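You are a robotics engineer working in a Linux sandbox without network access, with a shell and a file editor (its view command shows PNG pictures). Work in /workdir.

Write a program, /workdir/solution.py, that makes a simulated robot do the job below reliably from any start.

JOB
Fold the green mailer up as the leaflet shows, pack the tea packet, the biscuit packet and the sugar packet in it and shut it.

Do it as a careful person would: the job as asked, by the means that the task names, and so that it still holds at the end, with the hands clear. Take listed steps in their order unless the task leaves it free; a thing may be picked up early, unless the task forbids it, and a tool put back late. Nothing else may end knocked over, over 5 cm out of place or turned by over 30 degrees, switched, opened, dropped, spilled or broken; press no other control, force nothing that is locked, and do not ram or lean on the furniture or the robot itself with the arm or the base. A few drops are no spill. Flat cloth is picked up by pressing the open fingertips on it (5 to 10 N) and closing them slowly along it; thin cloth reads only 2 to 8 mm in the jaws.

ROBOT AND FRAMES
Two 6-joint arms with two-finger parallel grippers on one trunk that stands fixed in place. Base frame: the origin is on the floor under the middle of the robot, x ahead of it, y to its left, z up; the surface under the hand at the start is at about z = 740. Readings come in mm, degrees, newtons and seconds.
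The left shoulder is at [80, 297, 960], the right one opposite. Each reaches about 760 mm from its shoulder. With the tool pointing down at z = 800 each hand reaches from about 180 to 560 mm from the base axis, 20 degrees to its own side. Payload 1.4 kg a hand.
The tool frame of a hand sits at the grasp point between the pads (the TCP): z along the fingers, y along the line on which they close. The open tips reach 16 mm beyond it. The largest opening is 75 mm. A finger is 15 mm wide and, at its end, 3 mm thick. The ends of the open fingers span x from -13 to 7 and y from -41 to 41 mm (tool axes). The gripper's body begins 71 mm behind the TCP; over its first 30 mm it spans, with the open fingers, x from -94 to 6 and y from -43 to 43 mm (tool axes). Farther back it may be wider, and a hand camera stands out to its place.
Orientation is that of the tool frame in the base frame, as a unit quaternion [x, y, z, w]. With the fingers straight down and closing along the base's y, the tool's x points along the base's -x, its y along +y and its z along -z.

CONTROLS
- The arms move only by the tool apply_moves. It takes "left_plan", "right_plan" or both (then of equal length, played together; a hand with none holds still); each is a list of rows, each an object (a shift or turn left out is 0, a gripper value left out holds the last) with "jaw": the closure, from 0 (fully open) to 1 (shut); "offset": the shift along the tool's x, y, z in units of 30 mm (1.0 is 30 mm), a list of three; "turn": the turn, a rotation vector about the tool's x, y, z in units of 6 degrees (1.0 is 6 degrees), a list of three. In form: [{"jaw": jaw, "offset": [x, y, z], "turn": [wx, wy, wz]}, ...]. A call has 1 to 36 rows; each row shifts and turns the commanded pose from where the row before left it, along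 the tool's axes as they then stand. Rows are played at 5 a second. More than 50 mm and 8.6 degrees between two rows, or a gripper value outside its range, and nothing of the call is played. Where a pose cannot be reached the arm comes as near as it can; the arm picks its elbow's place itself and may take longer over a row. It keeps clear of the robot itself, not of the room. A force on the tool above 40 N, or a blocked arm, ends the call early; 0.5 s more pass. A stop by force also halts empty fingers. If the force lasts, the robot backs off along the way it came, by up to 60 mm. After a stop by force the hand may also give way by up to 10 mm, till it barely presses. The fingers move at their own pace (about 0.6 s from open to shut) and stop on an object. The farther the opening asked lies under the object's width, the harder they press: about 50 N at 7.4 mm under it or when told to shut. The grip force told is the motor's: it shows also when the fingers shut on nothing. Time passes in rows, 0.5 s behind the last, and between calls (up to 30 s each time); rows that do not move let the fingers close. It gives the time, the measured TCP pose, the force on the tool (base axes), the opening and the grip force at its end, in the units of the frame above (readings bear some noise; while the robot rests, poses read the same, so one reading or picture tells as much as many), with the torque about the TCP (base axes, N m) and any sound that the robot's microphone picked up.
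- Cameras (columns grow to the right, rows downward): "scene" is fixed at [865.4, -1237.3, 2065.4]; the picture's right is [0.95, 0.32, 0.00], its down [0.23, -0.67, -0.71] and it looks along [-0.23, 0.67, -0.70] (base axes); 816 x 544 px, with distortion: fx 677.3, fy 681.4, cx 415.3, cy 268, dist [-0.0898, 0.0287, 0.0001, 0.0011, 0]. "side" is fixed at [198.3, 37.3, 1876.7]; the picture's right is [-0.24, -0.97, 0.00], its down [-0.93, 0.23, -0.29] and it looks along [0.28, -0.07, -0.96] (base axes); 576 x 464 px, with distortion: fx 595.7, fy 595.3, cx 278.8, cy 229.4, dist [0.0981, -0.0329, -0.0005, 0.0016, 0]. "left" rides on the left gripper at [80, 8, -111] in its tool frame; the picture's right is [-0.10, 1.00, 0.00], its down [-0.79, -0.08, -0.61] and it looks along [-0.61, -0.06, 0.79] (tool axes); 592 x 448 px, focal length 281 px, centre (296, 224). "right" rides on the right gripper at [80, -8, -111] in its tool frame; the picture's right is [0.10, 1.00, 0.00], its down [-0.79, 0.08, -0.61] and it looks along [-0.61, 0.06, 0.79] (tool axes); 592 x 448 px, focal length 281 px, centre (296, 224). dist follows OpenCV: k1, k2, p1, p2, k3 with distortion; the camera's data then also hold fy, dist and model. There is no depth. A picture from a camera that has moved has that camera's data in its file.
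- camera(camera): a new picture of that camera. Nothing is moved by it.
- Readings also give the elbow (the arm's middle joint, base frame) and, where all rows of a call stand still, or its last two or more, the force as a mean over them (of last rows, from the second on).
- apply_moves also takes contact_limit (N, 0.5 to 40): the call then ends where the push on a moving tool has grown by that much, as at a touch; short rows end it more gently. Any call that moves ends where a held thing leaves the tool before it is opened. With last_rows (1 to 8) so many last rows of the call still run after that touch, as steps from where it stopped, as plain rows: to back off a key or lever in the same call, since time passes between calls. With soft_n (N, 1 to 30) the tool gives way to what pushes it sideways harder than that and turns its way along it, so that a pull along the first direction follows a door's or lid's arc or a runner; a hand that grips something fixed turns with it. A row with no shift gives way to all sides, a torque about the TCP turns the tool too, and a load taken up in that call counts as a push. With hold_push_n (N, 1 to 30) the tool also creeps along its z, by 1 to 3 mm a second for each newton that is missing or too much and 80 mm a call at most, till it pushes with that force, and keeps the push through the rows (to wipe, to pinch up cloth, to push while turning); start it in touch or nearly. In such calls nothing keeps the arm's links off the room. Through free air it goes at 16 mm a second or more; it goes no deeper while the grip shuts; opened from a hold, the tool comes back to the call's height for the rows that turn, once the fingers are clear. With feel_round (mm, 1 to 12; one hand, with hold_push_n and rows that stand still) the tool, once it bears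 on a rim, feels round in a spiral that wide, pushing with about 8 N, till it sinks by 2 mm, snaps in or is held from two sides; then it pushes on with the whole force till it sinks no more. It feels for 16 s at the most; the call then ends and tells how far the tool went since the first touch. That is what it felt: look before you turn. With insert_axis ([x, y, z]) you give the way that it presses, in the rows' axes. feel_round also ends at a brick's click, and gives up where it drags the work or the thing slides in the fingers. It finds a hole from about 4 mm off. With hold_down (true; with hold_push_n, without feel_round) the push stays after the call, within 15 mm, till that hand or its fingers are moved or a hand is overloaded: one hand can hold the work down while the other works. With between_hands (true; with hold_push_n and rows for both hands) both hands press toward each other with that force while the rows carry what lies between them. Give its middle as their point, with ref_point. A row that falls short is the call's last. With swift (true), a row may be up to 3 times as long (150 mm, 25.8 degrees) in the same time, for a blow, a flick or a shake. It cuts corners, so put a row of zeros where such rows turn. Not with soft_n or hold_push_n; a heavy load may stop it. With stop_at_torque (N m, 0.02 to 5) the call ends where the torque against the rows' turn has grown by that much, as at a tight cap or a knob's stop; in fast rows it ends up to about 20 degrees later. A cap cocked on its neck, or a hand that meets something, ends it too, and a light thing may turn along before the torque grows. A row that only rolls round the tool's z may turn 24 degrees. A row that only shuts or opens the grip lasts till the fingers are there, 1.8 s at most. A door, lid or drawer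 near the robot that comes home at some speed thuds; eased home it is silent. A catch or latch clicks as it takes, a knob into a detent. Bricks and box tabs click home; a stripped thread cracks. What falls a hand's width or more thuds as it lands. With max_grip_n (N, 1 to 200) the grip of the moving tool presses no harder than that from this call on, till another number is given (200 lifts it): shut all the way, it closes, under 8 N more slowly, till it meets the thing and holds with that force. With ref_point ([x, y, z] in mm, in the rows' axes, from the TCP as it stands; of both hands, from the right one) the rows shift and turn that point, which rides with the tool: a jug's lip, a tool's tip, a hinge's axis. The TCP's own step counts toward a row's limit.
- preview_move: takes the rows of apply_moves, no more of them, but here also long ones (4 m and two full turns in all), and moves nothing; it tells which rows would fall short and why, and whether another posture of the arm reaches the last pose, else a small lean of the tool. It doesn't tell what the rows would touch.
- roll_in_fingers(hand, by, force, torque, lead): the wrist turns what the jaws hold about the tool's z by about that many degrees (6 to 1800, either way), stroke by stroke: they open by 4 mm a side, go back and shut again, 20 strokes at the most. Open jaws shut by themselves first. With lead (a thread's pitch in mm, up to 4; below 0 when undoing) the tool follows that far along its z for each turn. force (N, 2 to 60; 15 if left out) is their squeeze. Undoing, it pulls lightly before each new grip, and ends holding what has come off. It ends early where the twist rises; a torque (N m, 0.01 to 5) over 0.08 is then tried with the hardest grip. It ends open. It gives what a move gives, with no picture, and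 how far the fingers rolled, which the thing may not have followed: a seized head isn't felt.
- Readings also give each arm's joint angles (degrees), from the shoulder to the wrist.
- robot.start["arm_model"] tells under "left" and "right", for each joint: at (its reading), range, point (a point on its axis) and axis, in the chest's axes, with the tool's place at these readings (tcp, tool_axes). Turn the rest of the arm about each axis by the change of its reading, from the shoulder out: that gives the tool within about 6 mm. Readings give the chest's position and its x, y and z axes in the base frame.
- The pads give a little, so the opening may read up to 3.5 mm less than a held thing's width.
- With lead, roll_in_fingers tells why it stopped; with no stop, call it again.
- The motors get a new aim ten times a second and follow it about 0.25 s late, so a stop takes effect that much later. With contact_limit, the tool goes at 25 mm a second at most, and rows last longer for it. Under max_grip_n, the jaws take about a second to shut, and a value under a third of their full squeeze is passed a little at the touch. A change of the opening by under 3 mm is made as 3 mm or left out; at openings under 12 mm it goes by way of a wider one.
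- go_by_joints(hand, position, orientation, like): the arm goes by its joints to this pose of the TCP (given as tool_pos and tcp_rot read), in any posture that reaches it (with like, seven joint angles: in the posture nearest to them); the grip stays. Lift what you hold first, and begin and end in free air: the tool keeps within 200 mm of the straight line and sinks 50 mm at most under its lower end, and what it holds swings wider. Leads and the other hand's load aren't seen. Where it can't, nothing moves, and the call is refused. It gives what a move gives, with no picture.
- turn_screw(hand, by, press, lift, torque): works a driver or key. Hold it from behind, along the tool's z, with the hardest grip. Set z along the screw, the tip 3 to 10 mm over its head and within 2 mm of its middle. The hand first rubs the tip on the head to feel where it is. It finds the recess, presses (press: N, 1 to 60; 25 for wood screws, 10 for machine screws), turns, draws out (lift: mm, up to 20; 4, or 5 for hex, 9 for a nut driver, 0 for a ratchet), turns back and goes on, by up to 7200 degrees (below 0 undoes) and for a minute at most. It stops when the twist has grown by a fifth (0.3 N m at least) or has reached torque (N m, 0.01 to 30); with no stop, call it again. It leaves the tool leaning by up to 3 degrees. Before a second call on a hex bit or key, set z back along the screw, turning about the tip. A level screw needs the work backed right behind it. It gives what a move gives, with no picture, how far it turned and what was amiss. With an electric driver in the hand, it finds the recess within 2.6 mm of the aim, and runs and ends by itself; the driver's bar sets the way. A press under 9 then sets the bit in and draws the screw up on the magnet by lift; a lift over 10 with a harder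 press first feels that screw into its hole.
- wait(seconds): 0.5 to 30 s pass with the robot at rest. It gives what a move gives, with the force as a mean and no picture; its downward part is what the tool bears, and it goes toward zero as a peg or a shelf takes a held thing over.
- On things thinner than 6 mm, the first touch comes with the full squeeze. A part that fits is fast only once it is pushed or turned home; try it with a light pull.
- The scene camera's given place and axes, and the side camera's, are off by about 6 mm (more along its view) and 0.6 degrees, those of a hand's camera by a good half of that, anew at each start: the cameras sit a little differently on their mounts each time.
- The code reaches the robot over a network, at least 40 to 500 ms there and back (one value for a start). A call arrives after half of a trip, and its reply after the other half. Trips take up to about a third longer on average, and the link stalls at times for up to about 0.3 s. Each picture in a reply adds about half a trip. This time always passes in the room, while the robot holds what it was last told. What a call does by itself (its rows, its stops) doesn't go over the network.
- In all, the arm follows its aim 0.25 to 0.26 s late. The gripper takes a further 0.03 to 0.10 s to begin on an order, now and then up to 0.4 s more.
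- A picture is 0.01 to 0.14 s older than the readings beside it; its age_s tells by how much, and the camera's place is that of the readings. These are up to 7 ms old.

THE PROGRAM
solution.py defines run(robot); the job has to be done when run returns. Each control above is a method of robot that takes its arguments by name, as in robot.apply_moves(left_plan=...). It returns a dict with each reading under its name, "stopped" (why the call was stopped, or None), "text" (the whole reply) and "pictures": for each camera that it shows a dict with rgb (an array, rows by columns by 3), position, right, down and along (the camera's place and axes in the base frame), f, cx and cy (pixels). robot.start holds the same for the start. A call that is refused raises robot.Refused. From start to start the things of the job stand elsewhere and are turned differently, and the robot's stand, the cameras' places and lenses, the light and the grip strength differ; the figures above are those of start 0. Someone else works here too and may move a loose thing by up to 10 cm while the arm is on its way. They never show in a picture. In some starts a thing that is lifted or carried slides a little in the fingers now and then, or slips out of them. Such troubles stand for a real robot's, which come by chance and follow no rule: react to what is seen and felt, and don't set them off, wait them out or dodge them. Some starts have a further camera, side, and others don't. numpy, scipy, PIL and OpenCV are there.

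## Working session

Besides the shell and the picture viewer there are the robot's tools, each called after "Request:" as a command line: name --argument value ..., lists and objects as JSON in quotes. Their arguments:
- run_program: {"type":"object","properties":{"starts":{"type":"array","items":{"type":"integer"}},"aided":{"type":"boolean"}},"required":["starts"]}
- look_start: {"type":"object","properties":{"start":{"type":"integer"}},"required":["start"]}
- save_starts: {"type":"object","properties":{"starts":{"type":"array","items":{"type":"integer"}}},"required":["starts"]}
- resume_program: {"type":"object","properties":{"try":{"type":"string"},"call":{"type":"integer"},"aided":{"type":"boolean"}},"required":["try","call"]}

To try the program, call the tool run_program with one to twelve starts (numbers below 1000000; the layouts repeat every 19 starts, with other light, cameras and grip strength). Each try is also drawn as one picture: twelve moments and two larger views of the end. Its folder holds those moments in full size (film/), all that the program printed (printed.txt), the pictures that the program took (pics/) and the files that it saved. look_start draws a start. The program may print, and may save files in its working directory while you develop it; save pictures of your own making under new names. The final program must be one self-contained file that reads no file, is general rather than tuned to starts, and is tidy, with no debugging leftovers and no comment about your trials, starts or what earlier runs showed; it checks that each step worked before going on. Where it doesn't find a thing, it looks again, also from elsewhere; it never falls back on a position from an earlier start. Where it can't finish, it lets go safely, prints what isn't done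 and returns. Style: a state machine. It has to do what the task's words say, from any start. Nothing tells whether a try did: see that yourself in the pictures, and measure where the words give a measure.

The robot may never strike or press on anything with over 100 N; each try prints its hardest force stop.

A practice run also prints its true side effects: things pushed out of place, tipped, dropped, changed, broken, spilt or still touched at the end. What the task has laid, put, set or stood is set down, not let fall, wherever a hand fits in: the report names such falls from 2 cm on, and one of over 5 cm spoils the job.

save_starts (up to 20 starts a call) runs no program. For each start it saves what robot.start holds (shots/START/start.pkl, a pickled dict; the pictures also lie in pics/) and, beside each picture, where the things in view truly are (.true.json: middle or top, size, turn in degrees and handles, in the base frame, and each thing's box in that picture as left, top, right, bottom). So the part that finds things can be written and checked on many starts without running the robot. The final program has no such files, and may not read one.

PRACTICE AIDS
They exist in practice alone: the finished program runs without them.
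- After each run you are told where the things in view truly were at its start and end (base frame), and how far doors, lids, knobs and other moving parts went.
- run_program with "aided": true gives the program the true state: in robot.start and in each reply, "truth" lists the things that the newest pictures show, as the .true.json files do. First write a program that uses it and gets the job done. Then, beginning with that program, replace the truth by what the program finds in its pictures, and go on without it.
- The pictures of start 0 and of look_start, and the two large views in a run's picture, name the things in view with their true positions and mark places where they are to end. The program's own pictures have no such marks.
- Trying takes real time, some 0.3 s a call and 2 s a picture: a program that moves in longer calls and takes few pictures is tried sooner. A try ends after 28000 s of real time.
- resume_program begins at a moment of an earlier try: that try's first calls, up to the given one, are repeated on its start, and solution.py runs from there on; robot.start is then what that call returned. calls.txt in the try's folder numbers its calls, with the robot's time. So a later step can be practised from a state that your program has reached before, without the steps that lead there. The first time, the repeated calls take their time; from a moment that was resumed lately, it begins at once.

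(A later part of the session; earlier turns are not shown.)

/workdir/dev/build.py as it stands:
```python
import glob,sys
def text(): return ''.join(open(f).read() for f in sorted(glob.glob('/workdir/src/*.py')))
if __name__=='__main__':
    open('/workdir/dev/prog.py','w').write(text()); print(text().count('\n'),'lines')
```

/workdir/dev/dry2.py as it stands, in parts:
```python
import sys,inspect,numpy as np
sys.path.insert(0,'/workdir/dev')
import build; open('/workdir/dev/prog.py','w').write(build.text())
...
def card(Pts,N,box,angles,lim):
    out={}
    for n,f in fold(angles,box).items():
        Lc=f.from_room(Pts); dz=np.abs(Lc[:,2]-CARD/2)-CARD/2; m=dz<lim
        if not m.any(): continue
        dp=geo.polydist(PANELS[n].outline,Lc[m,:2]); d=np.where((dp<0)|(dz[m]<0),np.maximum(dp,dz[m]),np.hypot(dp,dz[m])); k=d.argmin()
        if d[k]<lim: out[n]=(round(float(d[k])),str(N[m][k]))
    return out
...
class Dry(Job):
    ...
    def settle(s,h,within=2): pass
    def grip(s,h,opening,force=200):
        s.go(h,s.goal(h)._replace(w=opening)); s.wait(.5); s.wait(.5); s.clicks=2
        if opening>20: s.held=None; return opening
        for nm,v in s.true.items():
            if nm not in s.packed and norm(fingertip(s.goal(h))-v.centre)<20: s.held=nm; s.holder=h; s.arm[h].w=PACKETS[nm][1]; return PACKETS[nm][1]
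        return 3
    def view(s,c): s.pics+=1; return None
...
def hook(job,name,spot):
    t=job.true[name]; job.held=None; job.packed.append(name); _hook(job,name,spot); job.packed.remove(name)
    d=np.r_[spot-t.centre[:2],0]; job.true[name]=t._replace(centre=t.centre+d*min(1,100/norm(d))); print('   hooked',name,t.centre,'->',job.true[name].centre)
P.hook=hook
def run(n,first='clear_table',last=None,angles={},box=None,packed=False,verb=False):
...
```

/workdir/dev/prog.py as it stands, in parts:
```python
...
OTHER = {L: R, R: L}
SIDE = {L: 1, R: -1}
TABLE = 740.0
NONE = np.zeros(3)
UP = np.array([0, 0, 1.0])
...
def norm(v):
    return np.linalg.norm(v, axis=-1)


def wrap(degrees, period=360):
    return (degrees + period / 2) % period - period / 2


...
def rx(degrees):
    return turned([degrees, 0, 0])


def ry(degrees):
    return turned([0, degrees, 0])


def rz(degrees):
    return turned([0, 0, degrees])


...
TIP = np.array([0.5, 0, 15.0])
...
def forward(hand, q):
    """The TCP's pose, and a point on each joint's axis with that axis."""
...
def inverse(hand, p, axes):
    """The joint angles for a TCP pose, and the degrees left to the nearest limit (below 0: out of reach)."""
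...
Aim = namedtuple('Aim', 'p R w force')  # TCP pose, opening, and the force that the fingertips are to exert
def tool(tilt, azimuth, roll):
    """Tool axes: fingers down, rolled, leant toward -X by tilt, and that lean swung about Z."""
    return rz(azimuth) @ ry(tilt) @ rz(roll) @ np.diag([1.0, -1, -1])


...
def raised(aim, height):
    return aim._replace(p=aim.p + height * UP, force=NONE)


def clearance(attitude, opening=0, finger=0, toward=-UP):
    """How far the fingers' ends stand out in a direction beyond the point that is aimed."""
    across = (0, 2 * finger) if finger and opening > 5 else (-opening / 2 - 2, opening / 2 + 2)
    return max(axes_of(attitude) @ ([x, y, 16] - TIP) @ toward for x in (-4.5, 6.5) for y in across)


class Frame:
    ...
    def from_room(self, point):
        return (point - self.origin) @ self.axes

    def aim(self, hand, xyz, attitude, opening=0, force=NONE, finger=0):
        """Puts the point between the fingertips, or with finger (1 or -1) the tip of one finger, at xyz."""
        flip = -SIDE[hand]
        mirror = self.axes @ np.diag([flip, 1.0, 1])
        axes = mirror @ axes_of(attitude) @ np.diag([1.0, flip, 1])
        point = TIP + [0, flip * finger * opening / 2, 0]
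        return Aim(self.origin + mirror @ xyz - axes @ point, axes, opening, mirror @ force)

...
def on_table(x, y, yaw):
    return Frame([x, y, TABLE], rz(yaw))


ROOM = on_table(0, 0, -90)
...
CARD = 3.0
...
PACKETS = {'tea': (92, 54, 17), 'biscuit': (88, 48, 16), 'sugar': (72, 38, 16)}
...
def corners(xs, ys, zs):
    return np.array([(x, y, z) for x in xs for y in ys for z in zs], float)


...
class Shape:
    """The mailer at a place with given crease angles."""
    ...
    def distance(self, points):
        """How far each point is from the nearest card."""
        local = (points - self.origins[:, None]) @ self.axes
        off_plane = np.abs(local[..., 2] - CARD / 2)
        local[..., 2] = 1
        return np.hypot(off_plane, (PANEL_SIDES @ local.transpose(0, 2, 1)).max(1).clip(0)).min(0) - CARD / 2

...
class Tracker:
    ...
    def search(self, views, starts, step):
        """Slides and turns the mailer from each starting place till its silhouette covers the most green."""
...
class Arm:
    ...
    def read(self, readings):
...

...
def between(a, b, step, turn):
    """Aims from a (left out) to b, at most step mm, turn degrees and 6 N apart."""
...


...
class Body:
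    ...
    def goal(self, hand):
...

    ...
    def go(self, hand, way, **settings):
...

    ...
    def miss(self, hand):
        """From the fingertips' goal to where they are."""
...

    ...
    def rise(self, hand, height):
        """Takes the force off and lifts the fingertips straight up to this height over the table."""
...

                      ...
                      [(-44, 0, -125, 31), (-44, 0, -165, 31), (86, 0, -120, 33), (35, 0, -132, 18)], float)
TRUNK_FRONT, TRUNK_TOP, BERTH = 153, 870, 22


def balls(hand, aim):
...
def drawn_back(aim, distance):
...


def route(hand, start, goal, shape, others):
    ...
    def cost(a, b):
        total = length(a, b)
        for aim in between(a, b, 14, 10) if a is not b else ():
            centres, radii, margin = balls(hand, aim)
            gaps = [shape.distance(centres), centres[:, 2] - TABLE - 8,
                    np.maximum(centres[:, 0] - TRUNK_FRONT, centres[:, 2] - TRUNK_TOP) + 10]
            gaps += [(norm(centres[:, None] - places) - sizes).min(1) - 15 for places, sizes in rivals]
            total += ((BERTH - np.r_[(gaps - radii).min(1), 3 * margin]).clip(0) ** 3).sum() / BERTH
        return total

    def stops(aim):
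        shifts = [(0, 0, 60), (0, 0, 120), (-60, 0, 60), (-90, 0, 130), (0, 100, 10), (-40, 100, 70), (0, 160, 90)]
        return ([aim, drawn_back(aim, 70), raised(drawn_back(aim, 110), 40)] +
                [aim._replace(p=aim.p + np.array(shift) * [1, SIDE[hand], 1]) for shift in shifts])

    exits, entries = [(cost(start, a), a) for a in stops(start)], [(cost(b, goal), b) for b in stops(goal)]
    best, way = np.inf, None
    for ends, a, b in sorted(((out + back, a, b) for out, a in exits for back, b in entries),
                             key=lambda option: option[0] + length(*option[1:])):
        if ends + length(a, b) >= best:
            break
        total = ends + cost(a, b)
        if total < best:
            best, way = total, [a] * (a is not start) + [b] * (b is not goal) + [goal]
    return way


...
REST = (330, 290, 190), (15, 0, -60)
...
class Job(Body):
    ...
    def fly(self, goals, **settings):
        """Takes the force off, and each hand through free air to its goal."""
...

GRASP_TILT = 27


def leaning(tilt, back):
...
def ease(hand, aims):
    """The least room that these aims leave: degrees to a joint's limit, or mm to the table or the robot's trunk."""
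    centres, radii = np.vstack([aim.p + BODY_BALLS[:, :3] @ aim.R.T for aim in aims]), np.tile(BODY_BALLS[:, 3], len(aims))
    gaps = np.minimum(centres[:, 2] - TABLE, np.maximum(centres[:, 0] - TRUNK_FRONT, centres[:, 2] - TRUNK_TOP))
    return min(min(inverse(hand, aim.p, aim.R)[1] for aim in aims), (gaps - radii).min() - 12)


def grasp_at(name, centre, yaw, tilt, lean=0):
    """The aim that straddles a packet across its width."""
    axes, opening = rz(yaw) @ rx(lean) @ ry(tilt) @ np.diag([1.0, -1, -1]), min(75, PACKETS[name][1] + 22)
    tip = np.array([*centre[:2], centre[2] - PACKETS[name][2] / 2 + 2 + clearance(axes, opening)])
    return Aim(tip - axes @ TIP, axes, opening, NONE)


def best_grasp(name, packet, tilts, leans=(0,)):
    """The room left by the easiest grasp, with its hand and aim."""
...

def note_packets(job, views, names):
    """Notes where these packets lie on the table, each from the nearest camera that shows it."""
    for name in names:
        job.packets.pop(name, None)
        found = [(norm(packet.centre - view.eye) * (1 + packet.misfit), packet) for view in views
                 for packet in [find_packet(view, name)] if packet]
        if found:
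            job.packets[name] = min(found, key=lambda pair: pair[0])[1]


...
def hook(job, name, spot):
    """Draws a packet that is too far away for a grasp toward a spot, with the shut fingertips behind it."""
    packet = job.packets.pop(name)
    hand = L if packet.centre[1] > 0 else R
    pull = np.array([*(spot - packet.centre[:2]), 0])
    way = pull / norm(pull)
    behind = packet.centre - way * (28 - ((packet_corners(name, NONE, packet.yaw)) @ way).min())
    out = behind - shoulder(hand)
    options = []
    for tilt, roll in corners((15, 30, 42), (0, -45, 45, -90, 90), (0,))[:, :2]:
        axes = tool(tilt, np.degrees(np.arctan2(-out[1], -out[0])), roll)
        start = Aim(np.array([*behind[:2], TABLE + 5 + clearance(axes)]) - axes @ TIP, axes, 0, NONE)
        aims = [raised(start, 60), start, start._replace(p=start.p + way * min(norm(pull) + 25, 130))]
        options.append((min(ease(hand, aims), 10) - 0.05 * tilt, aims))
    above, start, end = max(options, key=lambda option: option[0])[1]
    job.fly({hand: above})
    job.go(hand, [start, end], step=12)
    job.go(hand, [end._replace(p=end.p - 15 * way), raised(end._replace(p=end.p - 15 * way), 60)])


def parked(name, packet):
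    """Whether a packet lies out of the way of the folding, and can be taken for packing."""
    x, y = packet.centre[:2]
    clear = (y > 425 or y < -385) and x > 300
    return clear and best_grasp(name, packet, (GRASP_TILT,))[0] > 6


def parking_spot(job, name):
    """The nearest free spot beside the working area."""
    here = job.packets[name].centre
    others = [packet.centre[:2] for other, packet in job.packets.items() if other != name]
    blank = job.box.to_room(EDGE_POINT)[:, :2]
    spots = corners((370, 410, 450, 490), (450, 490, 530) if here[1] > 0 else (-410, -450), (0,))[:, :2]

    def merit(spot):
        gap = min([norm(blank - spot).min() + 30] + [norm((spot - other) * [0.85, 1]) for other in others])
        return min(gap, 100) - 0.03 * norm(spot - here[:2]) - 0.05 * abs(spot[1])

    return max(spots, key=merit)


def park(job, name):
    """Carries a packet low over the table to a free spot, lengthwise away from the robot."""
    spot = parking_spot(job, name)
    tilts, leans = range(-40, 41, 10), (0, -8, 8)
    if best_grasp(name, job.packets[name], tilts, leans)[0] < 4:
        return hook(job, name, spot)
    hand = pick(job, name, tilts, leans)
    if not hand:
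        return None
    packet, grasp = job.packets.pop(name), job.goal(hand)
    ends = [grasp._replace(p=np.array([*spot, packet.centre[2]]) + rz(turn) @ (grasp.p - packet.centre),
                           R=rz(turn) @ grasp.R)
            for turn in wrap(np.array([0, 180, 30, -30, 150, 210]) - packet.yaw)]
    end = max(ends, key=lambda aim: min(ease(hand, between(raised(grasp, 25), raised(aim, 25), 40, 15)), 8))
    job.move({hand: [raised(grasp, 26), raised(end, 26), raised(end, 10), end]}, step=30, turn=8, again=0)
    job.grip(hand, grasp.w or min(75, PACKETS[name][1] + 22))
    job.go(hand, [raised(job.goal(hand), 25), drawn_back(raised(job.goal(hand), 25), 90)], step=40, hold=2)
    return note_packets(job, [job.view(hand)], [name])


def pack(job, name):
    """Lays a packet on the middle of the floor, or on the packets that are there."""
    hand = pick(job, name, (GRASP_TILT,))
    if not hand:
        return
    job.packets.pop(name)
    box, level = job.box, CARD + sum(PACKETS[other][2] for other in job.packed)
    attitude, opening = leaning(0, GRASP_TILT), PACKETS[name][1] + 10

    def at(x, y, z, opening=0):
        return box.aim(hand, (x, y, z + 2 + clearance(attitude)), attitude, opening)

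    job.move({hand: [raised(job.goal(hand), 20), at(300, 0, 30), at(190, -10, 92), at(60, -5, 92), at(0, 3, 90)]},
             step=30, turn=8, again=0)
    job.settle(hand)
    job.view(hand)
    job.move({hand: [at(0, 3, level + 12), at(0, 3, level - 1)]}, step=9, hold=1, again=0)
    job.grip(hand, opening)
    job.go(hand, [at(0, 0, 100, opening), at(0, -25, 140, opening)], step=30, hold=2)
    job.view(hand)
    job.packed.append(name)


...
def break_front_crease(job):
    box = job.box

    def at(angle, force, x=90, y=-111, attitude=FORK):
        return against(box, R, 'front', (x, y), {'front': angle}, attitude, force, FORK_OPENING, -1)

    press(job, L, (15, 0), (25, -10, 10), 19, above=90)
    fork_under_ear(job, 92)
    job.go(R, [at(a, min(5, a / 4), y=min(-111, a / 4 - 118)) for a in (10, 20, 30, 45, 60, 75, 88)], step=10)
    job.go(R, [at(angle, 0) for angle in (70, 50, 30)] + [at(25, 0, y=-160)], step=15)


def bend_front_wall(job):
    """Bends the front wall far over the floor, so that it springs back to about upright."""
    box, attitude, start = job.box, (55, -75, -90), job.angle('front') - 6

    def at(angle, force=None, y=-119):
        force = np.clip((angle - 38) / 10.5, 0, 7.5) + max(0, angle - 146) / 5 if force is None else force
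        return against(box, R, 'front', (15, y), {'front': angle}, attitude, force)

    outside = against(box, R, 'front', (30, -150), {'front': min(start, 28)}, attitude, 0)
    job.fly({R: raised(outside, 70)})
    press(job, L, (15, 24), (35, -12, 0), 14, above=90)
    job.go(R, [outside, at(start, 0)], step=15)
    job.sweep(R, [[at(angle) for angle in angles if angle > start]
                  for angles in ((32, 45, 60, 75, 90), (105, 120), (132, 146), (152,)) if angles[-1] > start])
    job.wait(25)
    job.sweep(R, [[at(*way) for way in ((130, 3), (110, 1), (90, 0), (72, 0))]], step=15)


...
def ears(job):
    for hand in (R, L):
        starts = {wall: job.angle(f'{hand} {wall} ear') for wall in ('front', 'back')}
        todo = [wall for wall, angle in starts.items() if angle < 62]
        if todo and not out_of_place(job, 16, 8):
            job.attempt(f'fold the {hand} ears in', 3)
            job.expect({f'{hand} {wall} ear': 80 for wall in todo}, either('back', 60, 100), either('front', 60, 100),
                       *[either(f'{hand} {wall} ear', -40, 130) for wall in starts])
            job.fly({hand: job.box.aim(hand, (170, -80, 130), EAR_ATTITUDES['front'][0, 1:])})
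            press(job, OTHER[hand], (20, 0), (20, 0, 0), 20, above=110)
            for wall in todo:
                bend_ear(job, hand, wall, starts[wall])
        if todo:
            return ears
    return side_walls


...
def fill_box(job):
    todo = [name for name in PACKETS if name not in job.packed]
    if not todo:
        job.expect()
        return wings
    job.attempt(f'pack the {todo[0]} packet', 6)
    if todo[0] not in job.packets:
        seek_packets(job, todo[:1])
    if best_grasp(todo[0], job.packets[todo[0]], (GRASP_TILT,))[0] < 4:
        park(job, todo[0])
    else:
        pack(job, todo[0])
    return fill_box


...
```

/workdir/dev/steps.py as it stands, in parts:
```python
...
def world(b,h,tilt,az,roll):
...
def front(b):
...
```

```bash
cd /workdir; cat > dev/ed.py <<'EOF'
A,B,C,D,E,F=[f'/workdir/src/{x}.py' for x in ('a_base','b_vision','c_motion','d_packets','e_folding','f_machine')]
def sub(f,a,b,n=1):
    t=open(f).read(); assert t.count(a)>=1,(f,a)
    if n==1: assert t.count(a)==1,(f,a,t.count(a))
    open(f,'w').write(t.replace(a,b))
def func(f,name,new):
    "replace a whole top-level function or method"
    import re
    t=open(f).read(); m=re.search(r'^( *)def '+name+r'\(',t,re.M); assert m,name
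    ind=len(m.group(1)); lines=t[m.start():].split('\n'); k=1
    while k<len(lines) and (not lines[k].strip() or len(lines[k])-len(lines[k].lstrip())>ind): k+=1
    while not lines[k-1].strip(): k-=1
    open(f,'w').write(t[:m.start()]+new.strip('\n')+'\n'+'\n'.join(lines[k:]))
EOF
python3 - <<'EOF'
import sys; sys.path.insert(0,'/workdir/dev')
from ed import *
sub(C,'''TRUNK_FRONT, TRUNK_TOP, BERTH = 153, 870, 22

''','''BERTH = 22


def from_trunk(points):
    beyond = points[:, ::2] - [153, 870]
    return norm(beyond.clip(0)) + beyond.max(1).clip(None, 0)

''')
sub(C,'''centres[:, 2] - TABLE - 8,
                    np.maximum(centres[:, 0] - TRUNK_FRONT, centres[:, 2] - TRUNK_TOP) + 10]''','''centres[:, 2] - TABLE - 8, from_trunk(centres) + 8]''')
sub(D,'''np.maximum(centres[:, 0] - TRUNK_FRONT, centres[:, 2] - TRUNK_TOP))''','''from_trunk(centres))''')
sub(D,'''(gaps - radii).min() - 12)''','''(gaps - radii).min() - 8)''')
sub(D,'(370, 410, 450, 490)','(390, 420, 450, 480, 510)')
EOF
time python3 dev/dry2.py 12 2>&1 | cut -c1-220
```

```text
clear_table [408.  50.] -90
clear_table [408.  50.] -90
clear_table [408.  50.] -90
place_blank [408.  50.] -90
   fly:957 < views_from:968 |  | l:back=5,f-0,1/12 l:left back ear=-1,f+0,1/12 r:floor=0,f+0,1/12 r:right outer=-1,f-0,1/12
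place_blank [415.  50.] -47
calibrate [415.  50.] -47
back_wall [415.  50.] -47
   pry_ear:1232 < ear_as_handle:1668 < back_wall:1680 | hands=34(13/14 j5 body) 
   pry_ear:1234 < ear_as_handle:1668 < back_wall:1680 | hands=34(0/5 j5 body) 
   fly:957 < views_from:968 |  | l:front=0,f+0,3/14
back_wall [415.  50.] -47
back_wall [415.  50.] -47
   bend_back_wall:1298 < back_wall:1679 | table left=5(8/11 body) 
   bend_back_wall:1300 < back_wall:1679 | table left=2(1/2 body) 
   fly:957 < views_from:968 |  | r:floor=0,f-0,2/13 r:right front ear=1,body,2/13
back_wall [415.  50.] -47
front_wall [415.  50.] -47
   fly:957 < views_from:968 |  | l:floor=0,f-0,3/16
front_wall [415.  50.] -47
   fly:957 < press:1185 < bend_front_wall:1329 < front_wall:1695 |  | l:lid=3,body,9/10 l:tuck=-1,body,9/10
   sweep:842 < bend_front_wall:1331 < front_wall:1695 | hands=31(3/4 body body) 
   sweep:842 < bend_front_wall:1331 < front_wall:1695 | hands=28(0/1 body body) 
   sweep:842 < bend_front_wall:1334 < front_wall:1695 | hands=35(0/8 body body) 
   fly:957 < views_from:968 |  | l:floor=0,f-0,2/14 l:back=2,body,2/14 l:lid=-1,body,2/14 l:left wing=7,body,2/14
front_wall [415.  50.] -47
square_up [415.  50.] -47
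square_up [400.  10.] -90
ears [400.  10.] -90
   fly:957 < bend_ear:1392 < ears:1728 | ik right=4(2/3 [  9.  34. 171. -64.  65.  93.]) 
   fly:957 < views_from:968 |  | l:floor=0,f-0,3/21 l:lid=-1,j5,3/21 l:tuck=-1,j5,3/21
ears [400.  10.] -90
   fly:957 < bend_ear:1392 < ears:1728 | ik left=4(2/3 [  2.  33. 171. -59.  61.  87.]) 
   fly:957 < views_from:968 |  | r:floor=0,f-0,3/21 r:lid=0,j5,3/21 r:tuck=-1,j5,3/21
ears [400.  10.] -90
side_walls [400.  10.] -90
side_walls [400.  10.] -90
   rise:833 < roll_side:1490 < side_walls:1762 | hands=38(2/3 j5 body) 
   rise:833 < seat_side:1507 < roll_side:1492 |  | l:left front ear=4,f+0,1/4 l:left back ear=4,f+0,1/4
side_walls [400.  10.] -90
side_walls [400.  10.] -90
   sweep:842 < roll_side:1483 < side_walls:1762 | hands=32(3/4 j5 j5) 
   roll_side:1484 < side_walls:1762 | hands=34(0/3 j5 j5) 
   roll_side:1486 < side_walls:1762 | hands=35(0/2 j5 j5) 
   roll_side:1487 < side_walls:1762 | hands=35(0/1 j5 j5) 
   roll_side:1489 < side_walls:1762 | hands=35(0/1 j5 j5) 
   rise:833 < roll_side:1490 < side_walls:1762 | hands=35(0/3 j5 j5) 
   rise:833 < seat_side:1507 < roll_side:1492 |  | r:right front ear=4,f-0,1/4 r:right back ear=4,f-0,1/4
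side_walls [400.  10.] -90
fill_box [400.  10.] -90
   pick:1061 < pack:1138 < fill_box:1778 | board left=5(1/4 cam) 
fill_box [400.  10.] -90
fill_box [400.  10.] -90
fill_box [400.  10.] -90
wings [400.  10.] -90
wings [400.  10.] -90
wings [400.  10.] -90
tuck [400.  10.] -90
tuck [400.  10.] -90
lid [400.  10.] -90
lid [400.  10.] -90
layout 12 rows 2580 calls 379 pics 71 wait 166.0 tries {'put the biscuit packet aside': 1, 'put the sugar packet aside': 1, 'move the blank into place': 1, 'lift a corner of the blank': 1, 'break the back crease': 1, 'st
real	0m45.485s
user	0m45.600s
sys	0m0.044s
```

```bash
cd /workdir; cat > tmp/t.py <<'EOF'
import sys; sys.path.insert(0,'/workdir/dev')
from dry2 import *
box=on_table(400,10,-90)
for h in HANDS:
  for xy,att in [((20,0),rx(b)@tool(t,0,r)) for b,t,r in ((0,20,0),(8,20,0),(14,20,0),(0,20,-90),(10,20,-90),(10,25,-45))]+[((20,-12),rx(8)@tool(20,0,0))]:
    a=box.aim(h,(*xy,5),att); Pts,N=geo.world(h,(a.p,a.R),0)
    c=card(Pts,N,box,{'back':90,'front':90},40); c.pop('floor')
    print(h,round(inverse(h,a.p,a.R)[1]),round(box.from_room(Pts)[:,1].max()),c)
EOF
python3 tmp/t.py
```

```text
left 60 99 {'front': (13, 'body'), 'back': (13, 'body'), 'lid': (0, 'j5'), 'tuck': (-1, 'j5'), 'left front ear': (40, 'body'), 'left back ear': (35, 'cam'), 'left wing': (21, 'body')}
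left 67 70 {'front': (2, 'body'), 'back': (23, 'body'), 'lid': (2, 'j5'), 'tuck': (0, 'j5'), 'left front ear': (35, 'body'), 'left wing': (33, 'body')}
left 63 48 {'front': (-1, 'body'), 'back': (31, 'body'), 'lid': (17, 'j5'), 'tuck': (9, 'j5'), 'left front ear': (31, 'cam')}
left 57 147 {'back': (-1, 'f+2'), 'lid': (-1, 'motor'), 'tuck': (-1, 'j5'), 'left back ear': (1, 'body'), 'left wing': (-1, 'motor')}
left 72 115 {'front': (39, 'f-3'), 'back': (-1, 'f+2'), 'lid': (-1, 'f-2'), 'tuck': (-1, 'j5'), 'left front ear': (40, 'body'), 'left back ear': (2, 'body'), 'left wing': (-1, 'body')}
left 70 98 {'front': (9, 'body'), 'back': (11, 'f+2'), 'lid': (-1, 'f+3'), 'tuck': (-1, 'j5'), 'left front ear': (3, 'cam'), 'left back ear': (32, 'body'), 'left wing': (18, 'j5')}
left 67 57 {'front': (-1, 'body'), 'back': (35, 'body'), 'lid': (7, 'j5'), 'tuck': (1, 'j5'), 'left front ear': (28, 'cam')}
right 59 98 {'front': (13, 'body'), 'back': (13, 'body'), 'lid': (-1, 'j5'), 'tuck': (-1, 'j5'), 'right front ear': (40, 'body'), 'right back ear': (35, 'cam'), 'right wing': (21, 'body')}
right 69 69 {'front': (2, 'body'), 'back': (23, 'body'), 'lid': (3, 'j5'), 'tuck': (-1, 'j5'), 'right front ear': (35, 'body'), 'right wing': (33, 'body')}
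right 67 47 {'front': (-1, 'body'), 'back': (31, 'body'), 'lid': (20, 'j5'), 'tuck': (11, 'j5'), 'right front ear': (31, 'cam')}
right 56 146 {'back': (-1, 'f+2'), 'lid': (-1, 'motor'), 'tuck': (-1, 'motor'), 'right back ear': (1, 'body'), 'right wing': (-1, 'motor')}
right 70 113 {'front': (39, 'f+3'), 'back': (-1, 'f-2'), 'lid': (-1, 'f+2'), 'tuck': (-1, 'j5'), 'right front ear': (40, 'body'), 'right back ear': (2, 'body'), 'right wing': (-1, 'body')}
right 73 97 {'front': (9, 'body'), 'back': (11, 'f-2'), 'lid': (-1, 'f-3'), 'tuck': (-1, 'j5'), 'right front ear': (3, 'cam'), 'right back ear': (32, 'body'), 'right wing': (18, 'body')}
right 70 56 {'front': (-1, 'body'), 'back': (35, 'body'), 'lid': (11, 'j5'), 'tuck': (2, 'j5'), 'right front ear': (28, 'cam')}
```

```bash
cd /workdir; python3 - <<'EOF'
import sys; sys.path.insert(0,'/workdir/dev')
from ed import *
func(E,'press','''
def press(job, hand, xy, attitude, force, above=40, nearer=0):
    """Holds the card down with the shut fingertips, which come from above and from nearer to the front."""
    def at(height, push=0, nearer=0):
        return job.box.aim(hand, (xy[0], xy[1] - nearer, CARD + clearance(attitude) + height), attitude, 0, -push * UP)

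    job.fly({hand: at(above, 0, nearer)})
    job.go(hand, [at(20, 0, nearer)] * (above > 40) + [at(6), at(-2)], step=15)
    job.go(hand, at(0, force))
''')
sub(E,"press(job, L, (15, 24), (35, -12, 0), 14, above=90)","press(job, L, (15, 24), (35, -12, 0), 14, nearer=22)")
sub(E,"press(job, L, (15, 0), (25, -10, 10), 19, above=90)","press(job, L, (15, 0), (25, -10, 10), 19)")
sub(F,"press(job, OTHER[hand], (20, 0), (20, 0, 0), 20, above=110)","press(job, OTHER[hand], (20, 20), rx(17) @ tool(20, 0, 0), 20, above=90)")
EOF
cat > tmp/t.py <<'EOF'
import sys; sys.path.insert(0,'/workdir/dev')
from dry2 import *
run(12,'ears','side_walls',dict(back=88,front=88),on_table(400,10,-90))
EOF
python3 tmp/t.py | cut -c1-200
```

```text
ears [400.  10.] -90
   fly:957 < views_from:968 |  | l:floor=0,f-0,3/21 l:tuck=6,j5,3/21
ears [400.  10.] -90
   fly:957 < views_from:968 |  | r:floor=0,f+0,3/21
ears [400.  10.] -90
layout 12 rows 331 calls 43 pics 6 wait 20 tries {'fold the right ears in': 1, 'fold the left ears in': 1} {'tea': (array([400., 450.]), 0), 'biscuit': (array([480., 450.]), 0), 'sugar': (array([ 420.
```

```bash
cd /workdir; cat > tmp/t.py <<'EOF'
import sys; sys.path.insert(0,'/workdir/dev')
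from dry2 import *
Dry.CARDS=False
for n in map(int,sys.argv[1:]):
    try: run(n,last='calibrate')
    except Exception as e: print('layout',n,'FAILED',repr(e))
EOF
(python3 tmp/t.py 0 1 2 3 4 5 6 7 8 9 > tmp/o1.txt 2>&1 &  python3 tmp/t.py 10 11 12 13 14 15 16 17 18 > tmp/o2.txt 2>&1; wait); cat tmp/o1.txt tmp/o2.txt | sed 's/put the //g; s/ packet aside//g; s/array//g; s/move the blank into place/drag/' | cut -c1-250
```

```text
layout 0 rows 232 calls 41 pics 16 wait 6.0 tries {'biscuit': 1, 'tea': 1, 'sugar': 1, 'drag': 1} {'tea': (([390., 450.]), 0), 'biscuit': (([510., 450.]), 0), 'sugar': (([ 480., -410.]), 0)}
   park:1132 < clear_table:1637 | ik left=-8(3/4 [-24.  69.  21.  89.  82.   6.]) 
layout 1 rows 344 calls 49 pics 20 wait 6.0 tries {'tea': 1, 'sugar': 1, 'biscuit': 1, 'drag': 3} {'tea': (([390., 450.]), 0), 'biscuit': (([510., 450.]), 30), 'sugar': (([ 450., -410.]), 0)}
layout 2 rows 224 calls 41 pics 16 wait 6.0 tries {'biscuit': 1, 'tea': 1, 'sugar': 1, 'drag': 1} {'tea': (([510., 450.]), 0), 'biscuit': (([390., 450.]), 0), 'sugar': (([ 390., -410.]), 0)}
   park:1132 < clear_table:1637 | ik left=-18(3/4 [-17.  73.  14.  93.  90. -17.]) 
layout 3 rows 231 calls 41 pics 16 wait 6.0 tries {'biscuit': 1, 'tea': 1, 'sugar': 1, 'drag': 1} {'tea': (([390., 450.]), 0), 'biscuit': (([510., 450.]), 0), 'sugar': (([ 390., -410.]), 0)}
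   park:1132 < clear_table:1637 | ik left=-18(3/4 [-17.  73.  14.  93.  90. -17.]) 
layout 4 rows 179 calls 30 pics 14 wait 4.0 tries {'sugar': 1, 'biscuit': 1, 'drag': 1} {'tea': (([378., 435.]), 65), 'biscuit': (([510., 450.]), 0), 'sugar': (([ 390., -410.]), 0)}
   park:1132 < clear_table:1637 | ik right=3(3/4 [-13.  64.  31.  85.  90. -13.]) 
layout 5 rows 399 calls 53 pics 22 wait 6.0 tries {'sugar': 1, 'tea': 1, 'biscuit': 1, 'drag': 4} {'tea': (([510., 450.]), 0), 'biscuit': (([390., 450.]), 0), 'sugar': (([ 510., -410.]), 0)}
layout 6 rows 296 calls 38 pics 18 wait 4.0 tries {'tea': 1, 'biscuit': 1, 'drag': 3} {'tea': (([390., 450.]), 0), 'biscuit': (([510., 450.]), 0), 'sugar': (([ 343., -433.]), -71)}
   park:1132 < clear_table:1637 | ik left=-18(3/4 [-17.  73.  14.  93.  90. -17.]) 
layout 7 rows 284 calls 45 pics 18 wait 6.0 tries {'biscuit': 1, 'sugar': 1, 'tea': 1, 'drag': 2} {'tea': (([510., 450.]), 0), 'biscuit': (([390., 450.]), 0), 'sugar': (([ 420., -410.]), 0)}
   park:1132 < clear_table:1637 | ik left=-18(3/4 [-17.  73.  14.  93.  90. -17.]) 
   park:1132 < clear_table:1637 | ik right=3(3/4 [-13.  64.  31.  85.  90. -13.]) 
layout 8 rows 182 calls 30 pics 14 wait 4.0 tries {'biscuit': 1, 'sugar': 1, 'drag': 1} {'tea': (([440., 499.]), 16), 'biscuit': (([510., 450.]), 0), 'sugar': (([ 510., -410.]), 0)}
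layout 9 rows 248 calls 41 pics 16 wait 6.0 tries {'biscuit': 1, 'tea': 1, 'sugar': 1, 'drag': 1} {'tea': (([390., 450.]), 0), 'biscuit': (([510., 450.]), 0), 'sugar': (([ 420., -410.]), 0)}
   park:1130 < clear_table:1637 | ik left=-42(12/15 [-10.  86.  14.  96. 103. -39.]) 
   park:1131 < clear_table:1637 | ik left=-41(0/1 [-10.  89.  14.  93. 103. -39.]) 
   park:1132 < clear_table:1637 | ik left=-72(3/4 [ -8.  78.  14. 104. 102. -37.]) 
   fly:957 < views_from:968 | ik left=-46(0/11 [ -9.  75.  14. 104.  97. -33.]) 
layout 10 rows 298 calls 45 pics 18 wait 6.0 tries {'biscuit': 1, 'sugar': 1, 'tea': 1, 'drag': 2} {'tea': (([510., 450.]), -30), 'biscuit': (([390., 450.]), 0), 'sugar': (([ 390., -410.]), 0)}
   park:1130 < clear_table:1637 | ik right=-9(6/9 [-24.  40. 105.  23.  74. 127.]) 
   park:1131 < clear_table:1637 | ik right=-9(0/1 [-24.  44. 105.  19.  74. 127.]) 
   park:1132 < clear_table:1637 | ik right=-9(0/4 [-24.  40. 105.  23.  74. 127.]) 
   fly:957 < pick:1054 < park:1122 < clear_table:1637 | ik right=3(0/23 [-29.  26. 104.  39.  72. 115.]) 
   park:1132 < clear_table:1637 | ik left=4(3/4 [-13.  63.  33.  83.  98. -13.]) 
layout 11 rows 314 calls 45 pics 18 wait 6.0 tries {'sugar': 1, 'biscuit': 1, 'tea': 1, 'drag': 2} {'tea': (([390., 450.]), 0), 'biscuit': (([510., 450.]), 0), 'sugar': (([ 510., -410.]), 30)}
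layout 12 rows 177 calls 30 pics 14 wait 4.0 tries {'biscuit': 1, 'sugar': 1, 'drag': 1} {'tea': (([303., 476.]), 45), 'biscuit': (([420., 450.]), 0), 'sugar': (([ 390., -410.]), 0)}
layout 13 rows 198 calls 30 pics 14 wait 4.0 tries {'biscuit': 1, 'sugar': 1, 'drag': 1} {'tea': (([420., 459.]), -10), 'biscuit': (([510., 530.]), 0), 'sugar': (([ 390., -410.]), 0)}
   park:1130 < clear_table:1637 | ik left=0(23/26 [-32.  57.  64.  58.  90. 118.]) 
   park:1131 < clear_table:1637 | ik left=0(0/1 [-32.  60.  66.  54.  90. 118.]) 
   park:1132 < clear_table:1637 | ik left=0(0/4 [-32.  58.  64.  58.  90. 118.]) 
   fly:957 < pick:1054 < park:1122 < clear_table:1637 | ik left=-58(10/27 [-28.  17.  83.  87.  90. 176.]) 
layout 14 rows 222 calls 30 pics 14 wait 4.0 tries {'biscuit': 1, 'sugar': 1, 'drag': 1} {'tea': (([426., 470.]), -73), 'biscuit': (([510., 530.]), -30), 'sugar': (([ 390., -410.]), 0)}
layout 15 rows 193 calls 30 pics 14 wait 4.0 tries {'biscuit': 1, 'sugar': 1, 'drag': 1} {'tea': (([565., 512.]), 54), 'biscuit': (([450., 450.]), 0), 'sugar': (([ 390., -410.]), 0)}
   hooked biscuit [686. 314. 748.] -> [597. 360. 748.]
   park:1130 < clear_table:1637 | tea left=1(11/12 f-2) 
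   park:1132 < clear_table:1637 | ik left=-28(3/4 [ -7.  80.  14. 111. 108. -33.]) 
   fly:957 < views_from:968 | ik left=-17(0/12 [ -8.  71.  25. 105. 102. -31.]) 
layout 16 rows 248 calls 27 pics 16 wait 2.0 tries {'biscuit': 2, 'drag': 2} {'tea': (([538., 432.]), 67), 'biscuit': (([420., 450.]), -30), 'sugar': (([ 496., -397.]), -78)}
layout 17 rows 355 calls 42 pics 20 wait 4.0 tries {'tea': 1, 'biscuit': 1, 'drag': 4} {'tea': (([510., 450.]), 0), 'biscuit': (([390., 450.]), 0), 'sugar': (([ 350., -425.]), -60)}
   park:1132 < clear_table:1637 | ik left=-18(3/4 [-17.  73.  14.  93.  90. -17.]) 
layout 18 rows 286 calls 38 pics 18 wait 4.0 tries {'tea': 1, 'biscuit': 1, 'drag': 3} {'tea': (([390., 450.]), 0), 'biscuit': (([510., 450.]), 0), 'sugar': (([ 334., -465.]), -63)}
```

```bash
cd /workdir; python3 - <<'EOF'
import sys; sys.path.insert(0,'/workdir/dev')
from ed import *
sub(C,'''    exits, entries = [(cost(start, a), a) for a in stops(start)], [(cost(b, goal), b) for b in stops(goal)]
''','''    halfway = forward(hand, (inverse(hand, start.p, start.R)[0] + inverse(hand, goal.p, goal.R)[0]) / 2)
    halfway = [raised(Aim(halfway.p, halfway.R, goal.w, NONE), height) for height in (0, 50)]
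    exits = [(cost(start, a), a) for a in stops(start) + halfway]
    entries = [(cost(b, goal), b) for b in stops(goal) + halfway]
''')
sub(C,'''[a] * (a is not start) + [b] * (b is not goal) + [goal]''','''[a] * (a is not start) + [b] * (b is not goal and b is not a) + [goal]''')
t=open(D).read()
i=t.index('def grasp_at'); j=t.index('def note_packets')
t=t[:i]+'''def grasp_at(name, centre, yaw, tilt, lean):
    """The aim that straddles a packet across its width."""
    axes, opening = rz(yaw) @ rx(lean) @ ry(tilt) @ np.diag([1.0, -1, -1]), min(75, PACKETS[name][1] + 22)
    tip = np.array([*centre[:2], centre[2] - PACKETS[name][2] / 2 + 2 + clearance(axes, opening)])
    return Aim(tip - axes @ TIP, axes, opening, NONE)


def grasp_room(hand, aim):
    return ease(hand, [aim, raised(aim, 28), drawn_back(raised(aim, 10), 85)])


def grasps(name, packet, tilts=(GRASP_TILT,), leans=(0,)):
    """The grasps that are within easy reach, the easiest first."""
    options = []
    for hand in HANDS:
        for style in corners((packet.yaw, packet.yaw + 180), tilts, leans):
            room = grasp_room(hand, grasp_at(name, packet.centre, *style))
            merit = min(room, 15) - 0.1 * abs(style[1]) - 0.6 * abs(style[2]) + 0.02 * SIDE[hand] * packet.centre[1]
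            if room > 3:
                options.append(Grasp(hand, *style, room, merit))
    return sorted(options, key=lambda grasp: -grasp.merit)


'''+t[j:]
t=t.replace("GRASP_TILT = 27\n","GRASP_TILT = 27\nGrasp = namedtuple('Grasp', 'hand yaw tilt lean room merit')\n")
open(D,'w').write(t)
func(D,'pick','''
def pick(job, name, grasp):
    """Takes a packet after a look from just above it. Gives its grasp, or None if the packet was not there."""
    hand, known = grasp.hand, job.packets[name]
    above = drawn_back(raised(grasp_at(name, known.centre, *grasp[1:4]), 10), 85)
    job.fly({hand: above, OTHER[hand]: ROOM.aim(OTHER[hand], *REST)}, hold=2)
    note_packets(job, [job.view(hand)], [name])
    packet = job.packets.get(name)
    if not packet or norm(packet.centre - known.centre) > 20 or abs(wrap(packet.yaw - known.yaw, 180)) > 12:
        return None
    del job.packets[name]
    grasp = grasp._replace(yaw=grasp.yaw + wrap(packet.yaw - grasp.yaw, 180))
    aim = grasp_at(name, packet.centre, *grasp[1:4])
    job.go(hand, [drawn_back(raised(aim, 25), 10), raised(aim, 25)])
    job.settle(hand)
    job.go(hand, aim, step=10, hold=1)
    if job.miss(hand)[2] < 8 and abs(job.grip(hand, 0, 20) - PACKETS[name][1]) < 6:
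        return grasp
    job.grip(hand, 75)
    job.rise(hand, 50)
    return None
''')
func(D,'holds','')
func(D,'parked','''
def parked(name, packet):
    """Whether a packet lies out of the way of the folding, and can be taken for packing."""
    x, y = packet.centre[:2]
    return (y > 425 or y < -385) and x > 300 and any(grasp.room > 6 for grasp in grasps(name, packet))
''')
func(D,'parking_spot','''
def parking_spots(job, name):
    """The freest spots beside the working area, each with its merit."""
    here = job.packets[name].centre
    others = [packet.centre[:2] for other, packet in job.packets.items() if other != name]
    mailer = Shape(job.box, job.tracker.angles)
    spots = corners(range(390, 520, 30), (450, 490, 530) if here[1] > 0 else (-410, -450), (here[2],))

    def merit(spot):
        gap = min([mailer.distance(spot[None])[0] + 30] + [norm((spot[:2] - other) * [0.85, 1]) for other in others])
        return min(gap, 100) - 0.03 * norm(spot - here) - 0.05 * abs(spot[1])

    return sorted(((merit(spot), spot) for spot in spots), key=lambda pair: -pair[0])[:4]
''')
func(D,'park','''
def park(job, name):
    """Carries a packet low over the table to a free spot, and lays it about lengthwise away from the robot."""
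    packet, spots, options = job.packets[name], parking_spots(job, name), []
    for grasp in grasps(name, packet, range(-40, 41, 10), (0, -8, 8))[:24]:
        start = raised(grasp_at(name, packet.centre, *grasp[1:4]), 26)
        for merit, spot in spots:
            for yaw in (0, 180, 30, -30, 150, 210, 60, -60, 120, 240):
                end = grasp_at(name, spot, yaw, grasp.tilt, grasp.lean)
                if grasp_room(grasp.hand, end) > 4 and ease(grasp.hand, between(start, raised(end, 26), 999, 30)) > 4:
                    options.append((merit + 0.3 * grasp.merit - 0.1 * abs(wrap(yaw, 180)), grasp, end))
    if not options:
        return hook(job, name, spots[0][1])
    grasp, end = max(options, key=lambda option: option[0])[1:]
    if not pick(job, name, grasp):
        return None
    hand, held = grasp.hand, end._replace(w=0)
    job.go(hand, [raised(job.goal(hand), 26), raised(held, 26), raised(held, 10), held], step=30, turn=8, again=0)
    job.grip(hand, end.w)
    job.go(hand, [raised(end, 25), drawn_back(raised(end, 10), 85)], step=40, hold=2)
    return note_packets(job, [job.view(hand)], [name])
''')
sub(D,"pull = np.array([*(spot - packet.centre[:2]), 0])","pull = spot - packet.centre")
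sub(D,'''def pack(job, name):''','''def pack(job, name, grasp):''')
sub(D,'''    hand = pick(job, name, (GRASP_TILT,))
    if not hand:
        return
    job.packets.pop(name)
''','''    if not pick(job, name, grasp):
        return
    hand = grasp.hand
''')
sub(F,'''    if best_grasp(todo[0], job.packets[todo[0]], (GRASP_TILT,))[0] < 4:
        park(job, todo[0])
    else:
        pack(job, todo[0])
''','''    ways = grasps(todo[0], job.packets[todo[0]])
    if ways:
        pack(job, todo[0], ways[0])
    else:
        park(job, todo[0])
''')
sub('dev/dry2.py',"d=np.r_[spot-t.centre[:2],0]","d=spot-t.centre")
t=open(D).read().replace('\n\n\n\n\n','\n\n\n').replace('\n\n\n\n','\n\n\n'); open(D,'w').write(t)
EOF
time (python3 tmp/t.py 0 1 2 3 4 5 6 7 8 9 > tmp/o1.txt 2>&1 &  sleep 1; python3 tmp/t.py 10 11 12 13 14 15 16 17 18 > tmp/o2.txt 2>&1; wait); cat tmp/o1.txt tmp/o2.txt | sed 's/put the //g; s/ packet aside//g; s/array//g; s/move the blank into place/drag/' | cut -c1-250
```

```text
layout 0 rows 230 calls 41 pics 16 wait 6.0 tries {'biscuit': 1, 'tea': 1, 'sugar': 1, 'drag': 1} {'tea': (([390., 450.]), 0), 'biscuit': (([510., 450.]), 0), 'sugar': (([ 480., -410.]), 0)}
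layout 1 rows 346 calls 49 pics 20 wait 6.0 tries {'tea': 1, 'sugar': 1, 'biscuit': 1, 'drag': 3} {'tea': (([390., 450.]), 0), 'biscuit': (([510., 450.]), 0), 'sugar': (([ 450., -410.]), 0)}
layout 2 rows 221 calls 41 pics 16 wait 6.0 tries {'biscuit': 1, 'tea': 1, 'sugar': 1, 'drag': 1} {'tea': (([510., 450.]), 0), 'biscuit': (([390., 450.]), 0), 'sugar': (([ 390., -410.]), 0)}
layout 3 rows 230 calls 41 pics 16 wait 6.0 tries {'biscuit': 1, 'tea': 1, 'sugar': 1, 'drag': 1} {'tea': (([390., 530.]), 0), 'biscuit': (([480., 450.]), 0), 'sugar': (([ 390., -410.]), 0)}
layout 4 rows 177 calls 30 pics 14 wait 4.0 tries {'sugar': 1, 'biscuit': 1, 'drag': 1} {'tea': (([378., 435.]), 65), 'biscuit': (([510., 450.]), 0), 'sugar': (([ 390., -410.]), 0)}
layout 5 rows 396 calls 53 pics 22 wait 6.0 tries {'sugar': 1, 'tea': 1, 'biscuit': 1, 'drag': 4} {'tea': (([510., 450.]), 0), 'biscuit': (([390., 450.]), 0), 'sugar': (([ 510., -410.]), 0)}
layout 6 rows 295 calls 38 pics 18 wait 4.0 tries {'tea': 1, 'biscuit': 1, 'drag': 3} {'tea': (([390., 450.]), 0), 'biscuit': (([510., 450.]), 0), 'sugar': (([ 343., -433.]), -71)}
layout 7 rows 281 calls 45 pics 18 wait 6.0 tries {'biscuit': 1, 'sugar': 1, 'tea': 1, 'drag': 2} {'tea': (([510., 450.]), 0), 'biscuit': (([390., 450.]), 0), 'sugar': (([ 420., -410.]), 0)}
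layout 8 rows 180 calls 30 pics 14 wait 4.0 tries {'biscuit': 1, 'sugar': 1, 'drag': 1} {'tea': (([440., 499.]), 16), 'biscuit': (([510., 450.]), 0), 'sugar': (([ 510., -410.]), 0)}
layout 9 rows 246 calls 41 pics 16 wait 6.0 tries {'biscuit': 1, 'tea': 1, 'sugar': 1, 'drag': 1} {'tea': (([390., 450.]), 0), 'biscuit': (([510., 450.]), 0), 'sugar': (([ 420., -410.]), 0)}
layout 10 rows 308 calls 45 pics 18 wait 6.0 tries {'biscuit': 1, 'sugar': 1, 'tea': 1, 'drag': 2} {'tea': (([510., 450.]), -60), 'biscuit': (([390., 450.]), 0), 'sugar': (([ 390., -410.]), 0)}
layout 11 rows 299 calls 45 pics 18 wait 6.0 tries {'sugar': 1, 'biscuit': 1, 'tea': 1, 'drag': 2} {'tea': (([390., 450.]), 0), 'biscuit': (([510., 450.]), 0), 'sugar': (([ 510., -450.]), 0)}
layout 12 rows 175 calls 30 pics 14 wait 4.0 tries {'biscuit': 1, 'sugar': 1, 'drag': 1} {'tea': (([303., 476.]), 45), 'biscuit': (([420., 450.]), 0), 'sugar': (([ 390., -410.]), 0)}
layout 13 rows 196 calls 30 pics 14 wait 4.0 tries {'biscuit': 1, 'sugar': 1, 'drag': 1} {'tea': (([420., 459.]), -10), 'biscuit': (([510., 530.]), 0), 'sugar': (([ 390., -410.]), 0)}
layout 14 rows 189 calls 30 pics 14 wait 4.0 tries {'biscuit': 1, 'sugar': 1, 'drag': 1} {'tea': (([426., 470.]), -73), 'biscuit': (([510., 530.]), 0), 'sugar': (([ 390., -410.]), 0)}
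layout 15 rows 191 calls 30 pics 14 wait 4.0 tries {'biscuit': 1, 'sugar': 1, 'drag': 1} {'tea': (([565., 512.]), 54), 'biscuit': (([450., 450.]), 0), 'sugar': (([ 390., -410.]), 0)}
   hooked biscuit [686. 314. 748.] -> [597. 360. 748.]
layout 16 rows 241 calls 27 pics 16 wait 2.0 tries {'biscuit': 2, 'drag': 2} {'tea': (([538., 432.]), 67), 'biscuit': (([420., 450.]), 0), 'sugar': (([ 496., -397.]), -78)}
layout 17 rows 353 calls 42 pics 20 wait 4.0 tries {'tea': 1, 'biscuit': 1, 'drag': 4} {'tea': (([510., 450.]), 0), 'biscuit': (([390., 450.]), 0), 'sugar': (([ 350., -425.]), -60)}
layout 18 rows 284 calls 38 pics 18 wait 4.0 tries {'tea': 1, 'biscuit': 1, 'drag': 3} {'tea': (([390., 450.]), 0), 'biscuit': (([510., 450.]), 0), 'sugar': (([ 334., -465.]), -63)}
real	0m54.166s
user	1m40.986s
sys	0m0.339s
```

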